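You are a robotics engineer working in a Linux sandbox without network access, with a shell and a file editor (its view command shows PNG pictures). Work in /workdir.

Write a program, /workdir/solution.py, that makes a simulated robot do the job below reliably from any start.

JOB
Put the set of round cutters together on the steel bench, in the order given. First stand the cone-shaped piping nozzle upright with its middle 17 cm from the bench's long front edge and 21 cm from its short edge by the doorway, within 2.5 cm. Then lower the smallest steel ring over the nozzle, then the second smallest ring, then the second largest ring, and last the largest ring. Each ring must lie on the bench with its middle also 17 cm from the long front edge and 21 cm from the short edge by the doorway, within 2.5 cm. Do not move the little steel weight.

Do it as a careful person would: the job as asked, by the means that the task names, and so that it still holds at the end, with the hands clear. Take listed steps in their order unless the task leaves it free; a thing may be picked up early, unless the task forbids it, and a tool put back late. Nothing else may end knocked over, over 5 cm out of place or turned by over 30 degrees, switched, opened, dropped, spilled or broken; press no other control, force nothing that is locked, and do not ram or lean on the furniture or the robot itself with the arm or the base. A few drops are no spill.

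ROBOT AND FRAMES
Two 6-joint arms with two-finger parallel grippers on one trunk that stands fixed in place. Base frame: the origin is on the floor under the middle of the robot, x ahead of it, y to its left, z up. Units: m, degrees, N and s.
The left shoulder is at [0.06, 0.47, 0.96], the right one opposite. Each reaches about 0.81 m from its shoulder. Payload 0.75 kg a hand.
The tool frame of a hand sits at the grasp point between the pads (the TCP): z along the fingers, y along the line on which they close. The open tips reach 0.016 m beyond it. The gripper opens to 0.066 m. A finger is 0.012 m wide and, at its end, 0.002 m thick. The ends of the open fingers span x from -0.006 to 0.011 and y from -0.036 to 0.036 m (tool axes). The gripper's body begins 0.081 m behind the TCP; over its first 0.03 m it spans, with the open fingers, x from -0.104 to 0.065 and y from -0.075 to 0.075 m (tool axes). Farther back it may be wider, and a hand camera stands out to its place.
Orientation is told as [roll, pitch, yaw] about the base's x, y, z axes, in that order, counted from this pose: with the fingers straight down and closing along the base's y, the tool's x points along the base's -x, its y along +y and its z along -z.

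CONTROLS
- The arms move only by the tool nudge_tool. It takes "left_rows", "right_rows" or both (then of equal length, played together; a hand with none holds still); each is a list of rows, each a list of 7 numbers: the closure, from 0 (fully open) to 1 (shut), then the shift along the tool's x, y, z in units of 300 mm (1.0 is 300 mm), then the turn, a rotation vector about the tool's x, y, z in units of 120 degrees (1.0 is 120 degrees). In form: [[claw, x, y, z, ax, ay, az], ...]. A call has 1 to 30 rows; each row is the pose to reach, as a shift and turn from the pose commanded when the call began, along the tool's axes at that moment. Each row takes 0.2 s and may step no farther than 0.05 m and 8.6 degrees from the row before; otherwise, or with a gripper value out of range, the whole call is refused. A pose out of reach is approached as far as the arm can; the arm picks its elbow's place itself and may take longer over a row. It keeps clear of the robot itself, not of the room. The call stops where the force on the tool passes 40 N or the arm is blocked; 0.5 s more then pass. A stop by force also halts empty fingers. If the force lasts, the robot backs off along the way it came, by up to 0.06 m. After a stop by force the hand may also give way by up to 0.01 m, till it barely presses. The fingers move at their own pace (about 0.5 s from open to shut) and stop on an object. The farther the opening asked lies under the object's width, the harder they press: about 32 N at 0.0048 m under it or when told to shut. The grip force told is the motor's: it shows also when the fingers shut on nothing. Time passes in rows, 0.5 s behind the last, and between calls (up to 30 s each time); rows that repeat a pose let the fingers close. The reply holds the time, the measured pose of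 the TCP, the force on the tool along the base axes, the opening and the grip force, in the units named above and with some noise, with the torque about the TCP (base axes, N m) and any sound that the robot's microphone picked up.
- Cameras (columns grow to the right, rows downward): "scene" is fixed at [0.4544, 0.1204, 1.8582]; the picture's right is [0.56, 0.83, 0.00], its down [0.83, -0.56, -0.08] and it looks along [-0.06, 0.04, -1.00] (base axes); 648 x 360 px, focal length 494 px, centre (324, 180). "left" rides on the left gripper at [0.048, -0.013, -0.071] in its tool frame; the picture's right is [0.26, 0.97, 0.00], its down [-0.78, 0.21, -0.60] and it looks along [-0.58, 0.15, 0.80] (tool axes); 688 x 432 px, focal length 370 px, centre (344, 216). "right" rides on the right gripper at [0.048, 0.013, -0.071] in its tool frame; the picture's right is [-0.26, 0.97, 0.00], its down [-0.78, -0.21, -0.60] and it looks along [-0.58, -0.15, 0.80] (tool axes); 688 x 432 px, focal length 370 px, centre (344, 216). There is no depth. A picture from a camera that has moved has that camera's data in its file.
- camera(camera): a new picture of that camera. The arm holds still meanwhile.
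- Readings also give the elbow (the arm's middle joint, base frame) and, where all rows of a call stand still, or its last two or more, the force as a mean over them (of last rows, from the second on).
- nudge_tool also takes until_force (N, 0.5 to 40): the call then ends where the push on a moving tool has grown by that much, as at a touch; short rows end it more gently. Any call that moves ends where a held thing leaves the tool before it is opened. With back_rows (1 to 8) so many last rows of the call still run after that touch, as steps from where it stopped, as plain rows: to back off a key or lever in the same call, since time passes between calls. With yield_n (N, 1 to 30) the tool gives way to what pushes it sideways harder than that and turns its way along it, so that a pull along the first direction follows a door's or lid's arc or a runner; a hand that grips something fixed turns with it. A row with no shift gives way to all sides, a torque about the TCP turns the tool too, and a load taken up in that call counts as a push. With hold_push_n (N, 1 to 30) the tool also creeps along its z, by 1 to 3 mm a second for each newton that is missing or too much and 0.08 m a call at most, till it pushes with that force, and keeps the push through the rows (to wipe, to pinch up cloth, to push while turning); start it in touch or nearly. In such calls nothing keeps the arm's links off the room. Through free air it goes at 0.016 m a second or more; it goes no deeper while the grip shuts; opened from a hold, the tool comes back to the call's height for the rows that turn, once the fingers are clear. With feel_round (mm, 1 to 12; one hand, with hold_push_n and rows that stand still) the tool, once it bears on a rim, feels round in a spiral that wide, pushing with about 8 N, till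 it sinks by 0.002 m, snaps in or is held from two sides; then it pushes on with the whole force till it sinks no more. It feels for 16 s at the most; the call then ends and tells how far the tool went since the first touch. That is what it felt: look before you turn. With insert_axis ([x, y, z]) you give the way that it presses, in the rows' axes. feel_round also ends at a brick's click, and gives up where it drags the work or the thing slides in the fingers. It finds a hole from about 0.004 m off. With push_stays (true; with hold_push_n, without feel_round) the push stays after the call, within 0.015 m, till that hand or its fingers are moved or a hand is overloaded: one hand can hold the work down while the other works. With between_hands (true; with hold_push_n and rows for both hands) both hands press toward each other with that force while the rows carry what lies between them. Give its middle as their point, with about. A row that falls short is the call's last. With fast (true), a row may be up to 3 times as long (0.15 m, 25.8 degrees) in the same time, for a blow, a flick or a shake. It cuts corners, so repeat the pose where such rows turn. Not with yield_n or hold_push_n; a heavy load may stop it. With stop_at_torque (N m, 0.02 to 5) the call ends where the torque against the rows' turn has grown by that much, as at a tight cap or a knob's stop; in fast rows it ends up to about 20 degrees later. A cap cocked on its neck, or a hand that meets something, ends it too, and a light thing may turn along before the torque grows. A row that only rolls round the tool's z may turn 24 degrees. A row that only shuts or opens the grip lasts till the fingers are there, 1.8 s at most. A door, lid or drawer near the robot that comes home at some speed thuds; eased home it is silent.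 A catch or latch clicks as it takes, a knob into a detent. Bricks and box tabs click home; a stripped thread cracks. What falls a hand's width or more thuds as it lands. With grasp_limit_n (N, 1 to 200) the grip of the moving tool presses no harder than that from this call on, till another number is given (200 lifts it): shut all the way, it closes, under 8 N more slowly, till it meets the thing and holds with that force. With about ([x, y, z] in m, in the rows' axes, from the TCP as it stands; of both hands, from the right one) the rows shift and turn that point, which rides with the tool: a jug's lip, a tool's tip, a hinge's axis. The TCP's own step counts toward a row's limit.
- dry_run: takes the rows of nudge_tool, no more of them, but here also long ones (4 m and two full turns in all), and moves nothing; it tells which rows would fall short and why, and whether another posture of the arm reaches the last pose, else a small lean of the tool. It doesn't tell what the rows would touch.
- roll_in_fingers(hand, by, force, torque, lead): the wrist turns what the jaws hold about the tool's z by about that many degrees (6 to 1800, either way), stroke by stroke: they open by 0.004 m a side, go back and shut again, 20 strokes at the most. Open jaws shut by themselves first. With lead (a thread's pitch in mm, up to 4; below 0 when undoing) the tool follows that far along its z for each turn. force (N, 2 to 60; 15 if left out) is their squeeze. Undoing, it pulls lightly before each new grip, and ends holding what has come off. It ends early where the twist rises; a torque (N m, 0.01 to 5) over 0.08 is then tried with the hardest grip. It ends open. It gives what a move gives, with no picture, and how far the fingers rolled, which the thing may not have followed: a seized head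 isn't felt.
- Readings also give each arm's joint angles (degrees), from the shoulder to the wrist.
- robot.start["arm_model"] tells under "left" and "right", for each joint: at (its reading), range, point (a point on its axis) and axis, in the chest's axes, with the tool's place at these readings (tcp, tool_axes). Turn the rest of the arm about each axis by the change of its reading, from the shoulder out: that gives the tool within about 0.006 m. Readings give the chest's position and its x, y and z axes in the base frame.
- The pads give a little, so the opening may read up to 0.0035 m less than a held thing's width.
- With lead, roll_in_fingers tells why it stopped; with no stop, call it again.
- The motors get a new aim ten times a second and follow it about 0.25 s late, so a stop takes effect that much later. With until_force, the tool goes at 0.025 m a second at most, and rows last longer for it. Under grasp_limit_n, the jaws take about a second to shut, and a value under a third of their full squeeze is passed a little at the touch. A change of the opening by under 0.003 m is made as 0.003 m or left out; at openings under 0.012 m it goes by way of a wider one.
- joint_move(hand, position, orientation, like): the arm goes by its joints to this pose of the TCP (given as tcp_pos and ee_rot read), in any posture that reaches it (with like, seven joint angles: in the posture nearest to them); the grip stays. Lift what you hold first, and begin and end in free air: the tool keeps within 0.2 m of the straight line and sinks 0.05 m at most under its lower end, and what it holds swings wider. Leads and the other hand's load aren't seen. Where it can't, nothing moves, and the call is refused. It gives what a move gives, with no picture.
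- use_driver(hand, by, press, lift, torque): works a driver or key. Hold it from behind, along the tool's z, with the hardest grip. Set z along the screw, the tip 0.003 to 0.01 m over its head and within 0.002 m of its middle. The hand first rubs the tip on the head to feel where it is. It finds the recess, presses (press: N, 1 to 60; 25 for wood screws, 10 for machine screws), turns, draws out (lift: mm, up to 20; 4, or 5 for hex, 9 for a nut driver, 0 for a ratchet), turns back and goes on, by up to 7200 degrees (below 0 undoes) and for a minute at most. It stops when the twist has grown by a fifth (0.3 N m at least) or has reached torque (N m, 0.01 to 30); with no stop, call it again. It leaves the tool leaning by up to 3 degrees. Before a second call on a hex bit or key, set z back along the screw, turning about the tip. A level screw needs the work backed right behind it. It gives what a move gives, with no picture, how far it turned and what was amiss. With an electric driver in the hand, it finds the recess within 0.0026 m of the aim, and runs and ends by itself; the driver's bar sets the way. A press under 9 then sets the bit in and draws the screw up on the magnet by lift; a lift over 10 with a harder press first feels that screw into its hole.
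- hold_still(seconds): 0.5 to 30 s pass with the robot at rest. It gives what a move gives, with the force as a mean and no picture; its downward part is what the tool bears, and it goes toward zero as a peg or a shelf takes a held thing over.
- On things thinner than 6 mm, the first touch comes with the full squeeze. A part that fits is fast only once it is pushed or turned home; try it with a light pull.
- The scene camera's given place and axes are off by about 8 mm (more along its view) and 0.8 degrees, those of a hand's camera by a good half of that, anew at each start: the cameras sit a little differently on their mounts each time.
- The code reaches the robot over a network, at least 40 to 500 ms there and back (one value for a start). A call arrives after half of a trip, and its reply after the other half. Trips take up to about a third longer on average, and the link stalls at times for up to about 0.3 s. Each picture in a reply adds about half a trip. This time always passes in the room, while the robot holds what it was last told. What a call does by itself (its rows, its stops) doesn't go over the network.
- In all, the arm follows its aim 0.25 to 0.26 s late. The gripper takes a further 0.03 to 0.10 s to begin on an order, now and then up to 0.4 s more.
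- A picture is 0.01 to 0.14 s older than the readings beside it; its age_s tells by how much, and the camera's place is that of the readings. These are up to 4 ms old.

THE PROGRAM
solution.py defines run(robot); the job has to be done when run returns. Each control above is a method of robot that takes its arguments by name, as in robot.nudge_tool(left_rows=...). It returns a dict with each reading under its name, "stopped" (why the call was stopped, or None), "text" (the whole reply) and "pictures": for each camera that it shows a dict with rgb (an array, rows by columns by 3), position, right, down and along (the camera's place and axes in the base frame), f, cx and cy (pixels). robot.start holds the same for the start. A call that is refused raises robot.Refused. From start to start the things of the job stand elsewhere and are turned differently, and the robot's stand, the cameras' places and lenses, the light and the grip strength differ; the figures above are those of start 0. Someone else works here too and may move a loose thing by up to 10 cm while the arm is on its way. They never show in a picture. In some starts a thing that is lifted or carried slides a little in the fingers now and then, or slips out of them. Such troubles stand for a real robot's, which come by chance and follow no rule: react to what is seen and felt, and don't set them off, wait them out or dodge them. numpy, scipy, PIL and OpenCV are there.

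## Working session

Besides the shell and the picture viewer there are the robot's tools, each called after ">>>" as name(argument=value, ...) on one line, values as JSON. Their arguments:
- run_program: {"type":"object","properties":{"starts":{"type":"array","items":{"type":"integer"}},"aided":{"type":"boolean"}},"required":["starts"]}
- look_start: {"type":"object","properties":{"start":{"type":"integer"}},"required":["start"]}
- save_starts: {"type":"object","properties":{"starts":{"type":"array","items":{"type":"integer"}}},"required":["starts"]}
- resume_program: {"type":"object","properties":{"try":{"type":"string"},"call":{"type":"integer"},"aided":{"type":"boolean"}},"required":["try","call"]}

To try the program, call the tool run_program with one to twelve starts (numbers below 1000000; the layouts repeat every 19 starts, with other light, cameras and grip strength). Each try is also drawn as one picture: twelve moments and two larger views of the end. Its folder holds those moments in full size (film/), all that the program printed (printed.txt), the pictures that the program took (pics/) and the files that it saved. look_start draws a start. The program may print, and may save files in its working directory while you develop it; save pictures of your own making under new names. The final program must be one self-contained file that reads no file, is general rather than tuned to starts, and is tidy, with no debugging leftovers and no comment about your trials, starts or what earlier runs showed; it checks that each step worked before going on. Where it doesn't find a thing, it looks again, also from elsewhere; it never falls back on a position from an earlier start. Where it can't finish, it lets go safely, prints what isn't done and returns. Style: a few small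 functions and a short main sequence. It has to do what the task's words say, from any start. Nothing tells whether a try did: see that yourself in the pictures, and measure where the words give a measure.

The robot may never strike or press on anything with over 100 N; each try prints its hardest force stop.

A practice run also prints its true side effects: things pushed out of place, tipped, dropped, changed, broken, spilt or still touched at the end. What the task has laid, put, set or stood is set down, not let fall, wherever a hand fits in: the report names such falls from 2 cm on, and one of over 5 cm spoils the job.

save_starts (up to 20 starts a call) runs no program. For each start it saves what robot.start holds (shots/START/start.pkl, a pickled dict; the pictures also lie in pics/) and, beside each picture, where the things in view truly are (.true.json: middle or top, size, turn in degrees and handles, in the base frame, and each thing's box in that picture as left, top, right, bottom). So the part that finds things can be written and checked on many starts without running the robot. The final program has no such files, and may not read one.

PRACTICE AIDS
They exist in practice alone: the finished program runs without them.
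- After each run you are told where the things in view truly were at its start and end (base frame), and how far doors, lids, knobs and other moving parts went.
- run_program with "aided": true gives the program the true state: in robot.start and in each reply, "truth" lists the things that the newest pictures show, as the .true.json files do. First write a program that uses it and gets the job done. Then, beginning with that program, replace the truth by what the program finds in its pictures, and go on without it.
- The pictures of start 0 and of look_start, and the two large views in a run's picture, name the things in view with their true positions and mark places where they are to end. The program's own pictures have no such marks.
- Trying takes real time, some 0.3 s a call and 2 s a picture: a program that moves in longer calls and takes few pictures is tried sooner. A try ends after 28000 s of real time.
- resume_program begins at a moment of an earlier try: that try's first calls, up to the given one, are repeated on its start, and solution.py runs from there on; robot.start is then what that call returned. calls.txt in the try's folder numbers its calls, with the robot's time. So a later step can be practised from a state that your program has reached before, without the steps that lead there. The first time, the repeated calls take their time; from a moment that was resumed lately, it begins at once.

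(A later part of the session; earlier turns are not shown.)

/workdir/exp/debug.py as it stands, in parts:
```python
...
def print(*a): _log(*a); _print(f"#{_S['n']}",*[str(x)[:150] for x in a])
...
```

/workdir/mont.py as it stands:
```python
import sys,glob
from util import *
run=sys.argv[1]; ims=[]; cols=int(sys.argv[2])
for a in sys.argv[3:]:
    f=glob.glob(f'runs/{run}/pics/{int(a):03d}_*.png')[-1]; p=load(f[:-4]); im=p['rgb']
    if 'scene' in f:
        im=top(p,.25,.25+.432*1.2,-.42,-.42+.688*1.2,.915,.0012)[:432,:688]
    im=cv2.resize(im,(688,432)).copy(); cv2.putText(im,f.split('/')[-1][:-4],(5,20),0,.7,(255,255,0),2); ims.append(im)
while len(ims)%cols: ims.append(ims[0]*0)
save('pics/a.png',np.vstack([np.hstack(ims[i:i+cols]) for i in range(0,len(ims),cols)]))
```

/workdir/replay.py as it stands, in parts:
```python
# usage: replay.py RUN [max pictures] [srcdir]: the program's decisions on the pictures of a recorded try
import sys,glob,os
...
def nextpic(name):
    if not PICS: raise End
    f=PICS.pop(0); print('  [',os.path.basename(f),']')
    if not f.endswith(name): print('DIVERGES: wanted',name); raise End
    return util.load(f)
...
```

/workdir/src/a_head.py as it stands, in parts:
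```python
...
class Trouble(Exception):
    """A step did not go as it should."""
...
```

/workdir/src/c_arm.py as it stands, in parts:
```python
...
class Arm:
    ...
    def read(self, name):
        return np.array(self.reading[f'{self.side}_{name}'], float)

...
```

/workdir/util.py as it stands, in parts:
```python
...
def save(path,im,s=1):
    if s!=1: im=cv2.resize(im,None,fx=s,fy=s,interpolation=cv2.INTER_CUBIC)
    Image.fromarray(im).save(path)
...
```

View /workdir/pics/a.png

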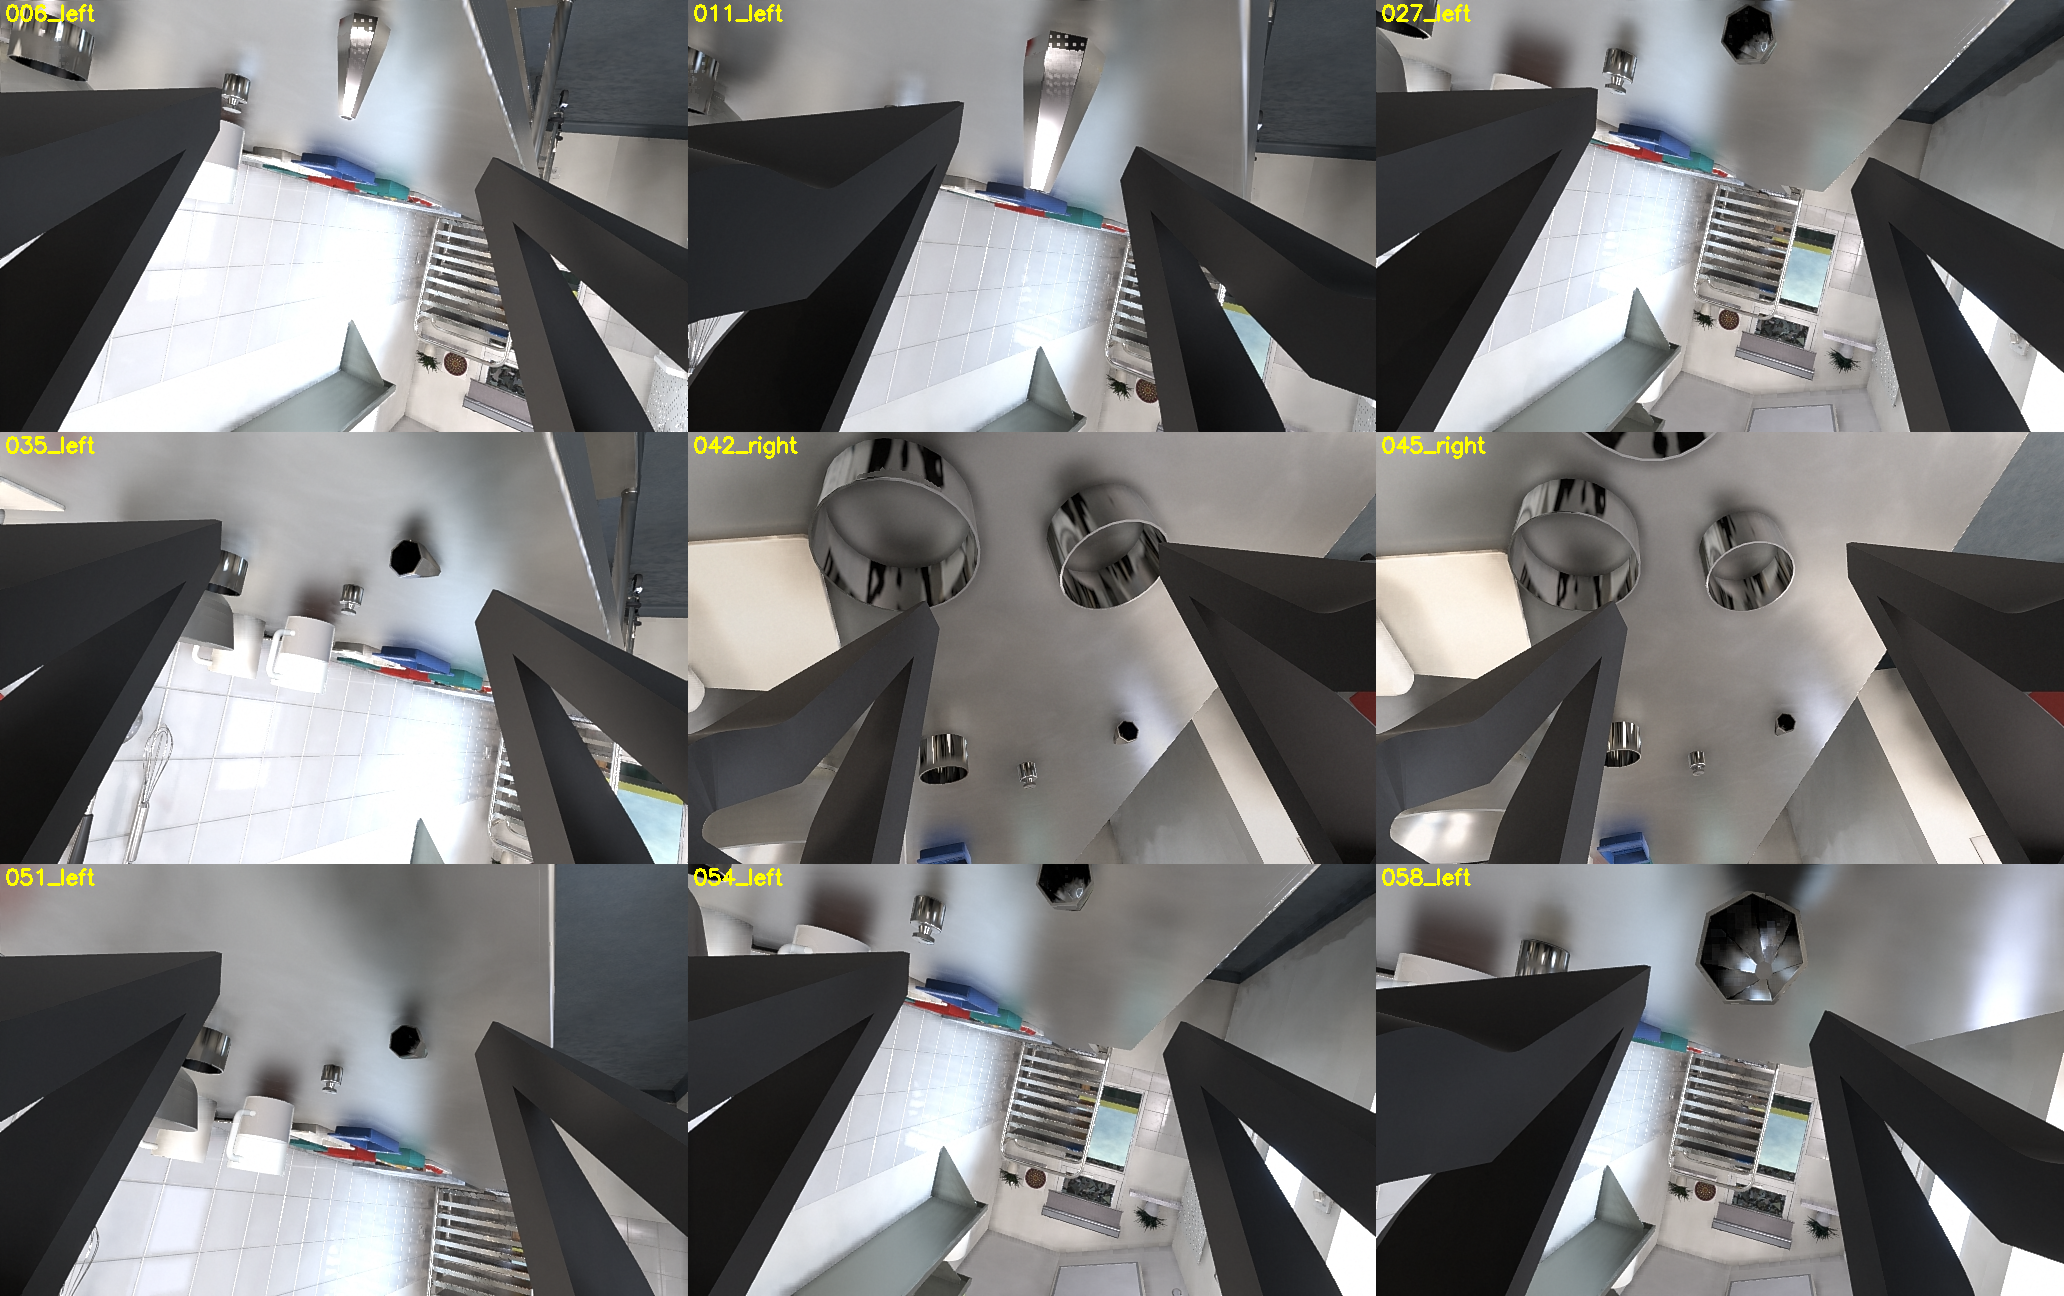

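```bash
cd /workdir; export OMP_NUM_THREADS=1 OPENBLAS_NUM_THREADS=1
python3 - <<E
s=open('replay.py').read()
s=s.replace("""    f=PICS.pop(0); print('  [',os.path.basename(f),']')
    if not f.endswith(name): print('DIVERGES: wanted',name); raise End""","""    if not PICS[0].endswith(name):
        if name!='scene': raise Trouble('REPLAY wanted '+name)
        while PICS and not PICS[0].endswith(name): print('  [ skipped',os.path.basename(PICS.pop(0)),']')
        if not PICS: raise End
    f=PICS.pop(0); print('  [',os.path.basename(f),']')""")
open('replay.py','w').write(s)
E
(timeout 1500 python3 replay.py 053_start109 >/dev/null 2>rep.err &) ; python3 mont.py 053_start109 3 74 81 89 103 107 111 126 133 144 149 157 171; sleep 200; grep -v '^ #' runs/rep_053_start109/log.txt | cut -c1-170 | tail -n +13
```

```text
Trouble: REPLAY wanted left
  [ 024_scene ]
SURVEY goal [505.4 -24.6] nest off [0. 0.] {'64': [416, -112], '54': [432, -18], '44': [656, -128], '74': [326, -70]} [[744, -42]] new [[684, 56]] t 30 call 2
PLAN nozzle l +60/0 s22.8
    [684.  56. 900.] [505.4 -24.6] offset [3.4 2.3 7.5] twist [ 0.2 -2.1  0. ]
  [ 027_left ]
   pic2 nozzle sup 0.47 share 0.56 d [ -8.2  10.6 -21.6] [ -0.4  -0.4 -13.6] lean 1 inspect
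   pic2 nozzle sup 0.47 share 0.56 d [0.1 0.  0. ] [-0.1 -0.2 -0.5] lean 1 is_false_nozzle
   pic2 weight sup 0.54 share 0.73 d [12.2 -6.9 11.1] [0.5 0.9 0. ] lean 1 is_false_nozzle
   pic2 44 mm ring sup 0.00 share 0.00 d [ -7.6  -7.3 -17.2] [-1.1 -0.5 -0. ] lean 1 is_false_nozzle
   pic2 54 mm ring sup 0.00 share 0.00 d [-16.8  -6.1 -15.1] [-0.7  1.2 -0. ] lean 1 is_false_nozzle
   pic2 64 mm ring sup 0.00 share 0.00 d [ -8.1  -8.2 -22.2] [-1.  -0.2  0. ] lean 1 is_false_nozzle
   pic2 74 mm ring sup 0.00 share 0.00 d [-16.9  -7.1 -20.8] [-1.7 -1.   0. ] lean 2 is_false_nozzle
Trouble: REPLAY wanted left
  [ 030_scene ]
SURVEY goal [505.4 -24.6] nest off [0. 0.] {'64': [416, -112], '54': [432, -18], '44': [656, -128], '74': [326, -70]} [[744, -42], [452, -46]] new [[684, 56]] t 43 call 3
PLAN nozzle l +55/0 s12.0
    [684.  56. 900.] [505.4 -24.6] offset [ -5.4  13.7 -16.3] twist [ 0.4 -1.5  0. ]
Trouble: REPLAY wanted left
  [ 031_scene ]
SURVEY goal [505.4 -24.6] nest off [0. 0.] {'64': [416, -112], '54': [432, -18], '44': [656, -126], '74': [326, -70]} [[744, -42]] new [[684, 56]] t 55 call 4
Trouble: the nozzle is out of reach
  [ 032_scene ]
SURVEY goal [505.4 -24.6] nest off [0. 0.] {'64': [416, -112], '54': [432, -18], '44': [656, -126], '74': [326, -70]} [[744, -42]] new [[684, 56]] t 61 call 5
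Trouble: the nozzle is out of reach
  [ skipped 035_left ]
  [ 038_scene ]
SURVEY goal [505.4 -24.6] nest off [0. 0.] {'64': [416, -112], '54': [432, -18], '44': [656, -128], '74': [326, -70]} [[744, -42]] new [[684, 56]] t 68 call 6
PLAN nozzle l +35/0 s5.3
    [595.1  67.4 900. ] [505.4 -24.6] offset [ -5.4  13.7 -16.3] twist [ 0.4 -1.5  0. ]
Trouble: REPLAY wanted left
  [ 039_scene ]
SURVEY goal [505.4 -24.6] nest off [0. 0.] {'64': [416, -112], '54': [432, -18], '44': [656, -128], '74': [326, -70]} [[744, -42], [452, -46]] new [[684, 56]] t 75 call 7
PLAN nozzle r +25/0 s10.6
    [452. -46. 900.] [505.4 -24.6] offset [ -5.4  13.7 -16.3] twist [0. 0. 0.]
  [ 042_right ]
   pic3 nozzle sup 0.45 share 1.00 d [ 7.6  3.4 -7. ] [2.6 2.1 3.3] lean 3 inspect
   pic3 nozzle sup 0.48 share 1.00 d [ 0.7  0.7 -0.6] [ 0.7 -0.4  2.6] lean 4 is_false_nozzle
   pic3 weight sup 0.39 share 1.00 d [-6.8 -2.9 -3.9] [0.5 0.5 0. ] lean 1 is_false_nozzle
   pic3 44 mm ring sup 0.67 share 0.94 d [-22.6   2.1  38.7] [-2. -8.  0.] lean 8 is_false_nozzle
   pic3 54 mm ring sup 0.73 share 0.93 d [-9.4 10.  21.9] [-5.1 -4.7 -0. ] lean 7 is_false_nozzle
   pic3 64 mm ring sup 0.61 share 0.93 d [10.1 18.9 -0.9] [-8.  -1.9 -0. ] lean 8 is_false_nozzle
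   pic3 74 mm ring sup 0.56 share 0.93 d [ 35.3  34.  -25. ] [-4.8 -4.5 -0. ] lean 7 is_false_nozzle
  [ 045_right ]
   pic4 nozzle sup 0.50 share 1.00 d [ 17.8   0.8 -14.4] [ 9.7 -0.5 42.9] lean 9 inspect
   pic4 nozzle sup 0.52 share 1.00 d [-0.1  0.5  0. ] [ 0.9 -0.8  5.1] lean 10 is_false_nozzle
   pic4 weight sup 0.47 share 1.00 d [ 1.5  2.2 -2.2] [ 1.7  0.2 -0. ] lean 2 is_false_nozzle
   pic4 44 mm ring sup 0.59 share 1.00 d [23.3 27.   7.1] [-4.6  3.6  0. ] lean 6 is_false_nozzle
   pic4 54 mm ring sup 0.77 share 1.00 d [-14.7  12.7  35.7] [-4.8 -5.2 -0. ] lean 7 is_false_nozzle
   pic4 64 mm ring sup 0.64 share 1.00 d [11.5 21.1  6. ] [-5.6 -1.4 -0. ] lean 6 is_false_nozzle
   pic4 74 mm ring sup 0.57 share 1.00 d [ 41.6  30.9 -23. ] [-4.7 -2.5  0. ] lean 5 is_false_nozzle
Trouble: the nozzle is not where it seemed to be
  [ 047_scene ]
SURVEY goal [505.4 -24.6] nest off [0. 0.] {'64': [416, -112], '54': [432, -18], '44': [656, -126], '74': [326, -70]} [[744, -42]] new [[684, 56]] t 90 call 8
PLAN nozzle r +55/0 s8.4
    [635.1  -1.9 900. ] [505.4 -24.6] offset [ -5.4  13.7 -16.3] twist [0. 0. 0.]
Trouble: REPLAY wanted right
  [ 048_scene ]
SURVEY goal [505.4 -24.6] nest off [0. 0.] {'64': [416, -112], '54': [432, -18], '44': [656, -128], '74': [326, -70]} [[744, -42]] new [[684, 56]] t 100 call 9
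Trouble: the nozzle is out of reach
  [ skipped 051_left ]
  [ skipped 054_left ]
  [ skipped 058_left ]
  [ 072_scene ]
SURVEY goal [505.4 -24.6] nest off [0. 0.] {'64': [416, -112], '54': [432, -18], '44': [656, -126], '74': [326, -70]} [[366, 54], [744, -42]] new [[368, 54]] t 106 call 1
PLAN nozzle r +35/0 s3.9
    [366.  54. 900.] [505.4 -24.6] offset [ -5.4  13.7 -16.3] twist [0. 0. 0.]
  [ 074_right ]
   pic5 nozzle sup 0.83 share 1.00 d [12.2 -4.1 10.1] [-5.6 -4.3 11.7] lean 7 inspect
   pic5 nozzle sup 0.84 share 1.00 d [ 0.2  0.1 -0.2] [-0.3  0.  -0.2] lean 7 is_false_nozzle
   pic5 weight sup 0.47 share 1.00 d [ 3.2  1.4 -2. ] [-0.7 -0.8  0. ] lean 1 is_false_nozzle
  [ 081_right ]
   pic6 nozzle sup 0.84 share 1.00 d [ 2.9 -1.3 -0.7] [ 0.2 -0.2  1.5] lean 0 <lambda>
   pic6 nozzle sup 0.84 share 1.00 d [ 8.1  3.9 -6.6] [ 0.5 -0.5  1.5] lean 1 <lambda>
   pic6 nozzle sup 0.84 share 1.00 d [ 2.9 -1.3 -0.7] [ 0.2 -0.2  1.5] lean 0 sight_again
  [ 089_right ]
   pic7 nozzle sup 0.69 share 0.94 d [-3.4 -0.2 -5.7] [ 0.4  6.4 -0.6] lean 6 check
   pic7 nozzle sup 0.72 share 0.93 d [-3.7 -0.2 -5.9] [ 0.5  9.  -1.2] lean 9 check
  [ 100_scene ]
SURVEY goal [505.4 -24.6] nest off [10.6 28.6] {'64': [416, -112], '54': [432, -18], '44': [656, -128], '74': [326, -70]} [[744, -42]] new [[544, 4]] t 116 call 11
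  [ 101_scene ]
SURVEY goal [505.4 -24.6] nest off [0. 0.] {'64': [416, -112], '54': [432, -18], '44': [656, -128], '74': [326, -70]} [[744, -42], [516, 4]] new [[530, 2]] t 121 call 12
PLAN nozzle l +35/0 s5.6
    [516.   4. 900.] [505.4 -24.6] offset [ -5.4  13.7 -16.3] twist [ 0.4 -1.5  0. ]
Trouble: REPLAY wanted left
  [ skipped 103_right ]
  [ skipped 107_right ]
  [ skipped 111_right ]
  [ 123_scene ]
SURVEY goal [505.4 -24.6] nest off [0. 0.] {'64': [416, -112], '54': [432, -18], '44': [656, -128], '74': [326, -70]} [[744, -42], [452, -46], [514, 8]] new [[528, 6]] t 
PLAN nozzle r +20/0 s5.6 ASIDE
    [452. -46. 900.] [356.  26.] offset [-0.3 17.3 -1.6] twist [ 6.7 -2.1  0. ]
  [ 126_right ]
   pic8 nozzle sup 0.39 share 0.49 d [-17.1  14.5   9.7] [-0.4 -1.6 18.5] lean 2 inspect
   pic8 nozzle sup 0.68 share 1.00 d [89.7 49.1 -2.6] [10.3 10.2 18.9] lean 109 seek
   pic8 nozzle sup 0.70 share 1.00 d [95.6 61.6 -9.6] [  0.6   4.9 -23.4] lean 105 seek
   pic8 nozzle sup 0.72 share 1.00 d [94.8 42.4 -8.1] [ 1.  12.3 22.2] lean 113 seek
   pic8 nozzle sup 0.69 share 1.00 d [ 1.4 -0.8 -0.6] [-9.   0.8  5. ] lean 112 is_false_nozzle
   pic8 weight sup 0.51 share 1.00 d [ 4.3  7.7 -3.7] [ 0.  -0.2 -0. ] lean 0 is_false_nozzle
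   pic8 44 mm ring sup 0.48 share 0.38 d [-42.3  -6.7 -40.4] [-1.9 -0.6 -0. ] lean 2 is_false_nozzle
   pic8 54 mm ring sup 0.50 share 0.42 d [-71.8 -23.1 -13.6] [0.3 2.5 0. ] lean 3 is_false_nozzle
   pic8 64 mm ring sup 0.50 share 0.43 d [-64.4 -22.5 -23.6] [-2.7  3.4 -0. ] lean 4 is_false_nozzle
   pic8 74 mm ring sup 0.32 share 0.63 d [-44.7 -18.3 -16.2] [-0.3 -3.3 -0. ] lean 3 is_false_nozzle
PLAN nozzle l +150/0 s6.3 ASIDE lean 113>113
    [529.    6.8 920.2] [365.7  42.8] offset [ -5.4  13.7 -16.3] twist [ 0.4 -1.5  0. ]
Trouble: REPLAY wanted left
  [ skipped 133_right ]
  [ 141_scene ]
SURVEY goal [505.4 -24.6] nest off [0. 0.] {'64': [416, -112], '54': [432, -18], '44': [656, -128], '74': [326, -70]} [[744, -42], [514, 8]] new [[528, 6]] t 169 call 14
Trouble: the nozzle is out of reach
  [ 142_scene ]
SURVEY goal [505.4 -24.6] nest off [0. 0.] {'64': [416, -112], '54': [432, -18], '44': [656, -128], '74': [326, -70]} [[744, -42], [514, 8]] new [[528, 6]] t 175 call 15
PLAN nozzle r +55/0 s8.3
    [609.    6.8 900. ] [505.4 -24.6] offset [ -0.3  17.3 -17.6] twist [ 6.7 -2.1  0. ]
  [ 144_right ]
   pic9 nozzle sup 0.44 share 1.00 d [  5.7   3.4 -42. ] [-0.1 -0.5  1. ] lean 0 inspect
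   pic9 nozzle sup 0.69 share 1.00 d [-59.7   3.5  12.5] [ 1.4  7.7 -4.3] lean 109 seek
   pic9 nozzle sup 0.70 share 1.00 d [-64.2  13.1  13.3] [ 3.3 14.  -8.5] lean 112 seek
   pic9 nozzle sup 0.69 share 1.00 d [-64.5  -6.9  13.3] [ 1.5  6.9 26.6] lean 108 seek
   pic9 nozzle sup 0.70 share 1.00 d [-1.7 -0.1  0.7] [-1.7 -0.   0.6] lean 109 is_false_nozzle
   pic9 weight sup 0.49 share 1.00 d [-2.4  4.2 -6.3] [ 0.6 -1.2 -0. ] lean 1 is_false_nozzle
   pic9 44 mm ring sup 0.41 share 0.69 d [-33.5 -11.1 -27.6] [-3.4  1.8  0. ] lean 4 is_false_nozzle
   pic9 54 mm ring sup 0.44 share 0.76 d [-39.  -32.  -25.3] [1.6 0.7 0. ] lean 2 is_false_nozzle
   pic9 64 mm ring sup 0.52 share 0.70 d [-46.8 -25.5 -21.3] [-0.8  7.8  0. ] lean 8 is_false_nozzle
   pic9 74 mm ring sup 0.57 share 0.57 d [-48.9 -22.7 -24.2] [-2.2  4.2  0. ] lean 5 is_false_nozzle
PLAN nozzle l +145/0 s7.5 ASIDE lean 109>109
    [528.6  10.3 917.4] [365.9  43.2] offset [ -5.4  13.7 -16.3] twist [ 0.4 -1.5  0. ]
Trouble: REPLAY wanted left
  [ skipped 149_right ]
  [ skipped 157_right ]
  [ 169_scene ]
```

View /workdir/pics/a.png

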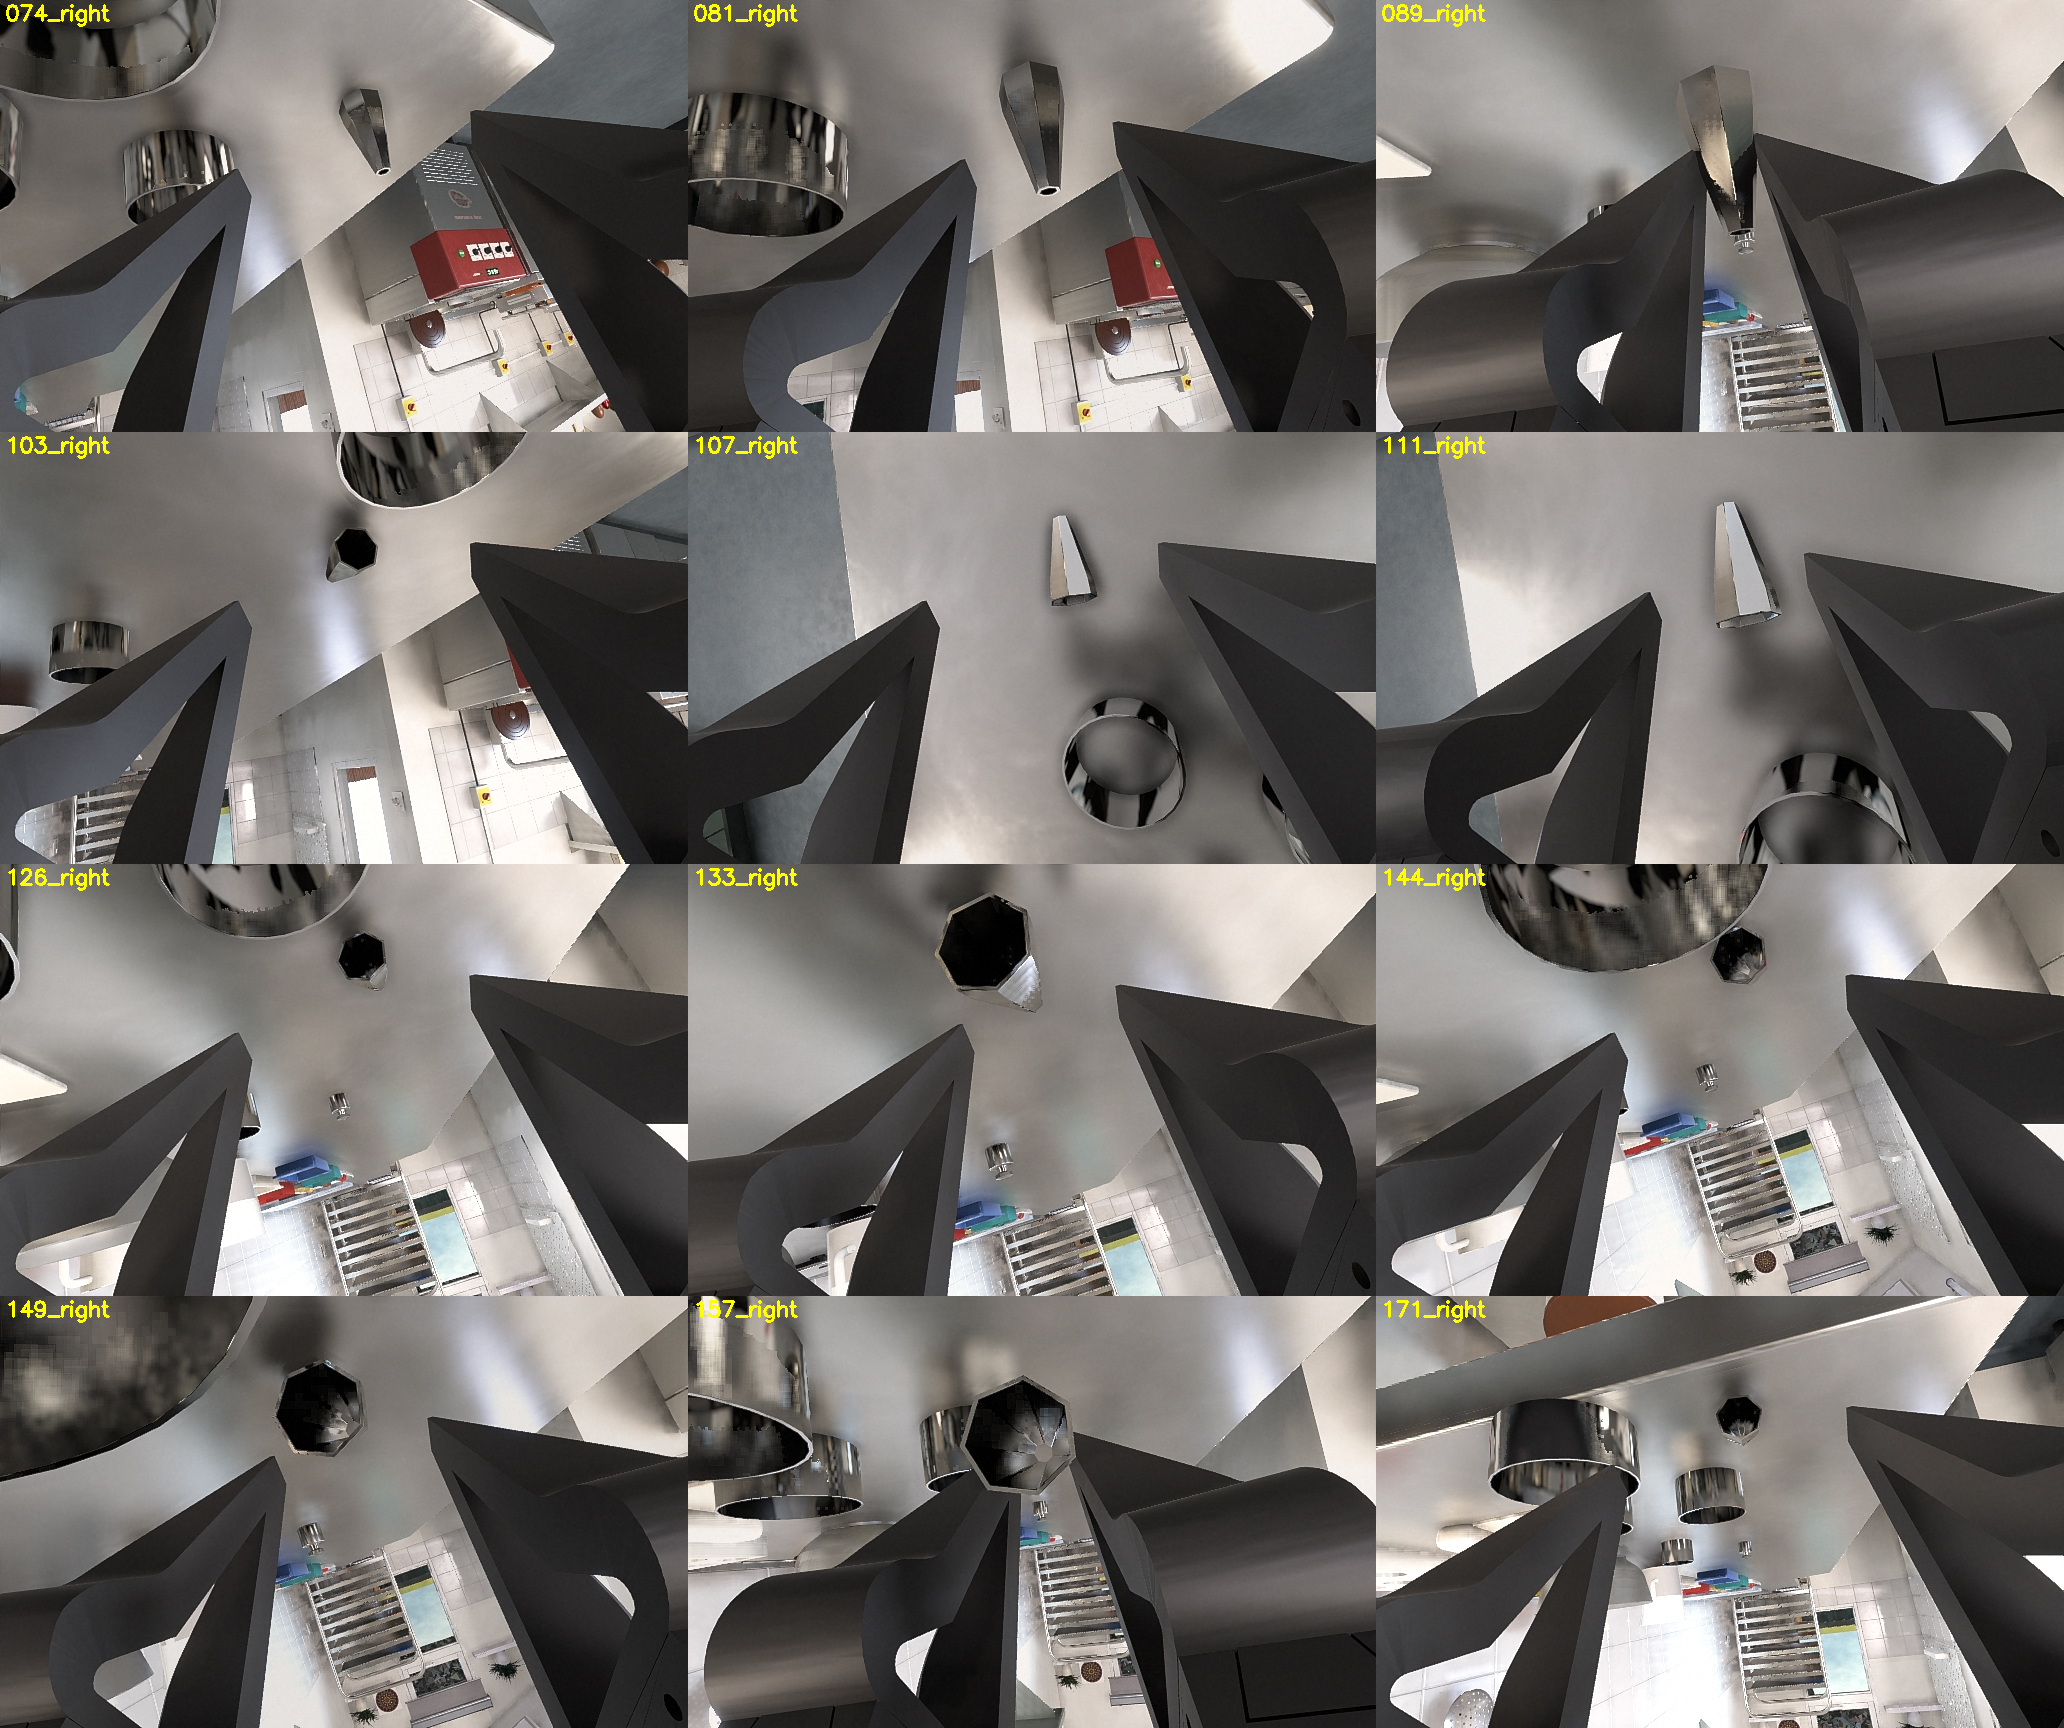

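```bash
cd /workdir; grep -v '^ #' runs/rep_053_start109/log.txt | grep -v is_false | cut -c1-170 | sed -n '/169_scene/,$p'; ls runs/053_start109/pics/*.png | sed 's/.*\///' | tail -32 | tr '\n' ' '; python3 mont.py 053_start109 4 173 178 180 186 188 192 194 199 203 205 209 218 231 233 235 239 249 252 257 264; python3 -c "
from PIL import Image
im=Image.open('pics/a.png'); im.resize((im.width*2//3,im.height*2//3)).save('pics/a.png')"
```

```text
  [ 169_scene ]
SURVEY goal [505.4 -24.6] nest off [0. 0.] {'64': [416, -112], '54': [436, -20], '44': [656, -128], '74': [326, -70]} [[744, -42], [336, 24]] new [[350, 20]] t 207 call 1
PLAN nozzle l +35/0 s6.4
    [336.  24. 900.] [505.4 -24.6] offset [ -5.4  13.7 -16.3] twist [ 0.4 -1.5  0. ]
Trouble: REPLAY wanted left
  [ skipped 171_right ]
  [ skipped 173_right ]
  [ 176_scene ]
SURVEY goal [505.4 -24.6] nest off [0. 0.] {'64': [416, -112], '54': [436, -20], '44': [656, -128], '74': [326, -70]} [[744, -42], [334, 24]] new [[350, 20]] t 214 call 1
PLAN nozzle l +35/0 s6.4
    [568.6  79.5 900. ] [505.4 -24.6] offset [ -5.4  13.7 -16.3] twist [ 0.4 -1.5  0. ]
Trouble: REPLAY wanted left
  [ skipped 178_right ]
  [ skipped 180_right ]
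  [ 183_scene ]
SURVEY goal [505.4 -24.6] nest off [0. 0.] {'64': [416, -112], '54': [436, -20], '44': [656, -126], '74': [326, -70]} [[744, -42], [334, 24]] new [[348, 20]] t 220 call 1
PLAN nozzle l +35/0 s6.4
    [488.6  79.5 900. ] [505.4 -24.6] offset [ -5.4  13.7 -16.3] twist [ 0.4 -1.5  0. ]
Trouble: REPLAY wanted left
  [ 184_scene ]
SURVEY goal [505.4 -24.6] nest off [0. 0.] {'64': [416, -112], '54': [436, -20], '44': [656, -128], '74': [326, -70]} [[744, -42], [334, 24]] new [[348, 20]] t 226 call 1
203_left.png 205_left.png 209_left.png 218_left.png 229_scene.png 231_right.png 233_right.png 235_right.png 239_right.png 247_scene.png 249_right.png 252_left.png 257_left.png 262_scene.png 264_right.png 267_left.png 271_right.png 273_scene.png 275_right.png 277_scene.png 278_scene.png 280_left.png 282_left.png 286_right.png 288_scene.png 290_left.png 292_left.png 294_scene.png 296_right.png 298_scene.png 300_left.png 303_right.png 
```

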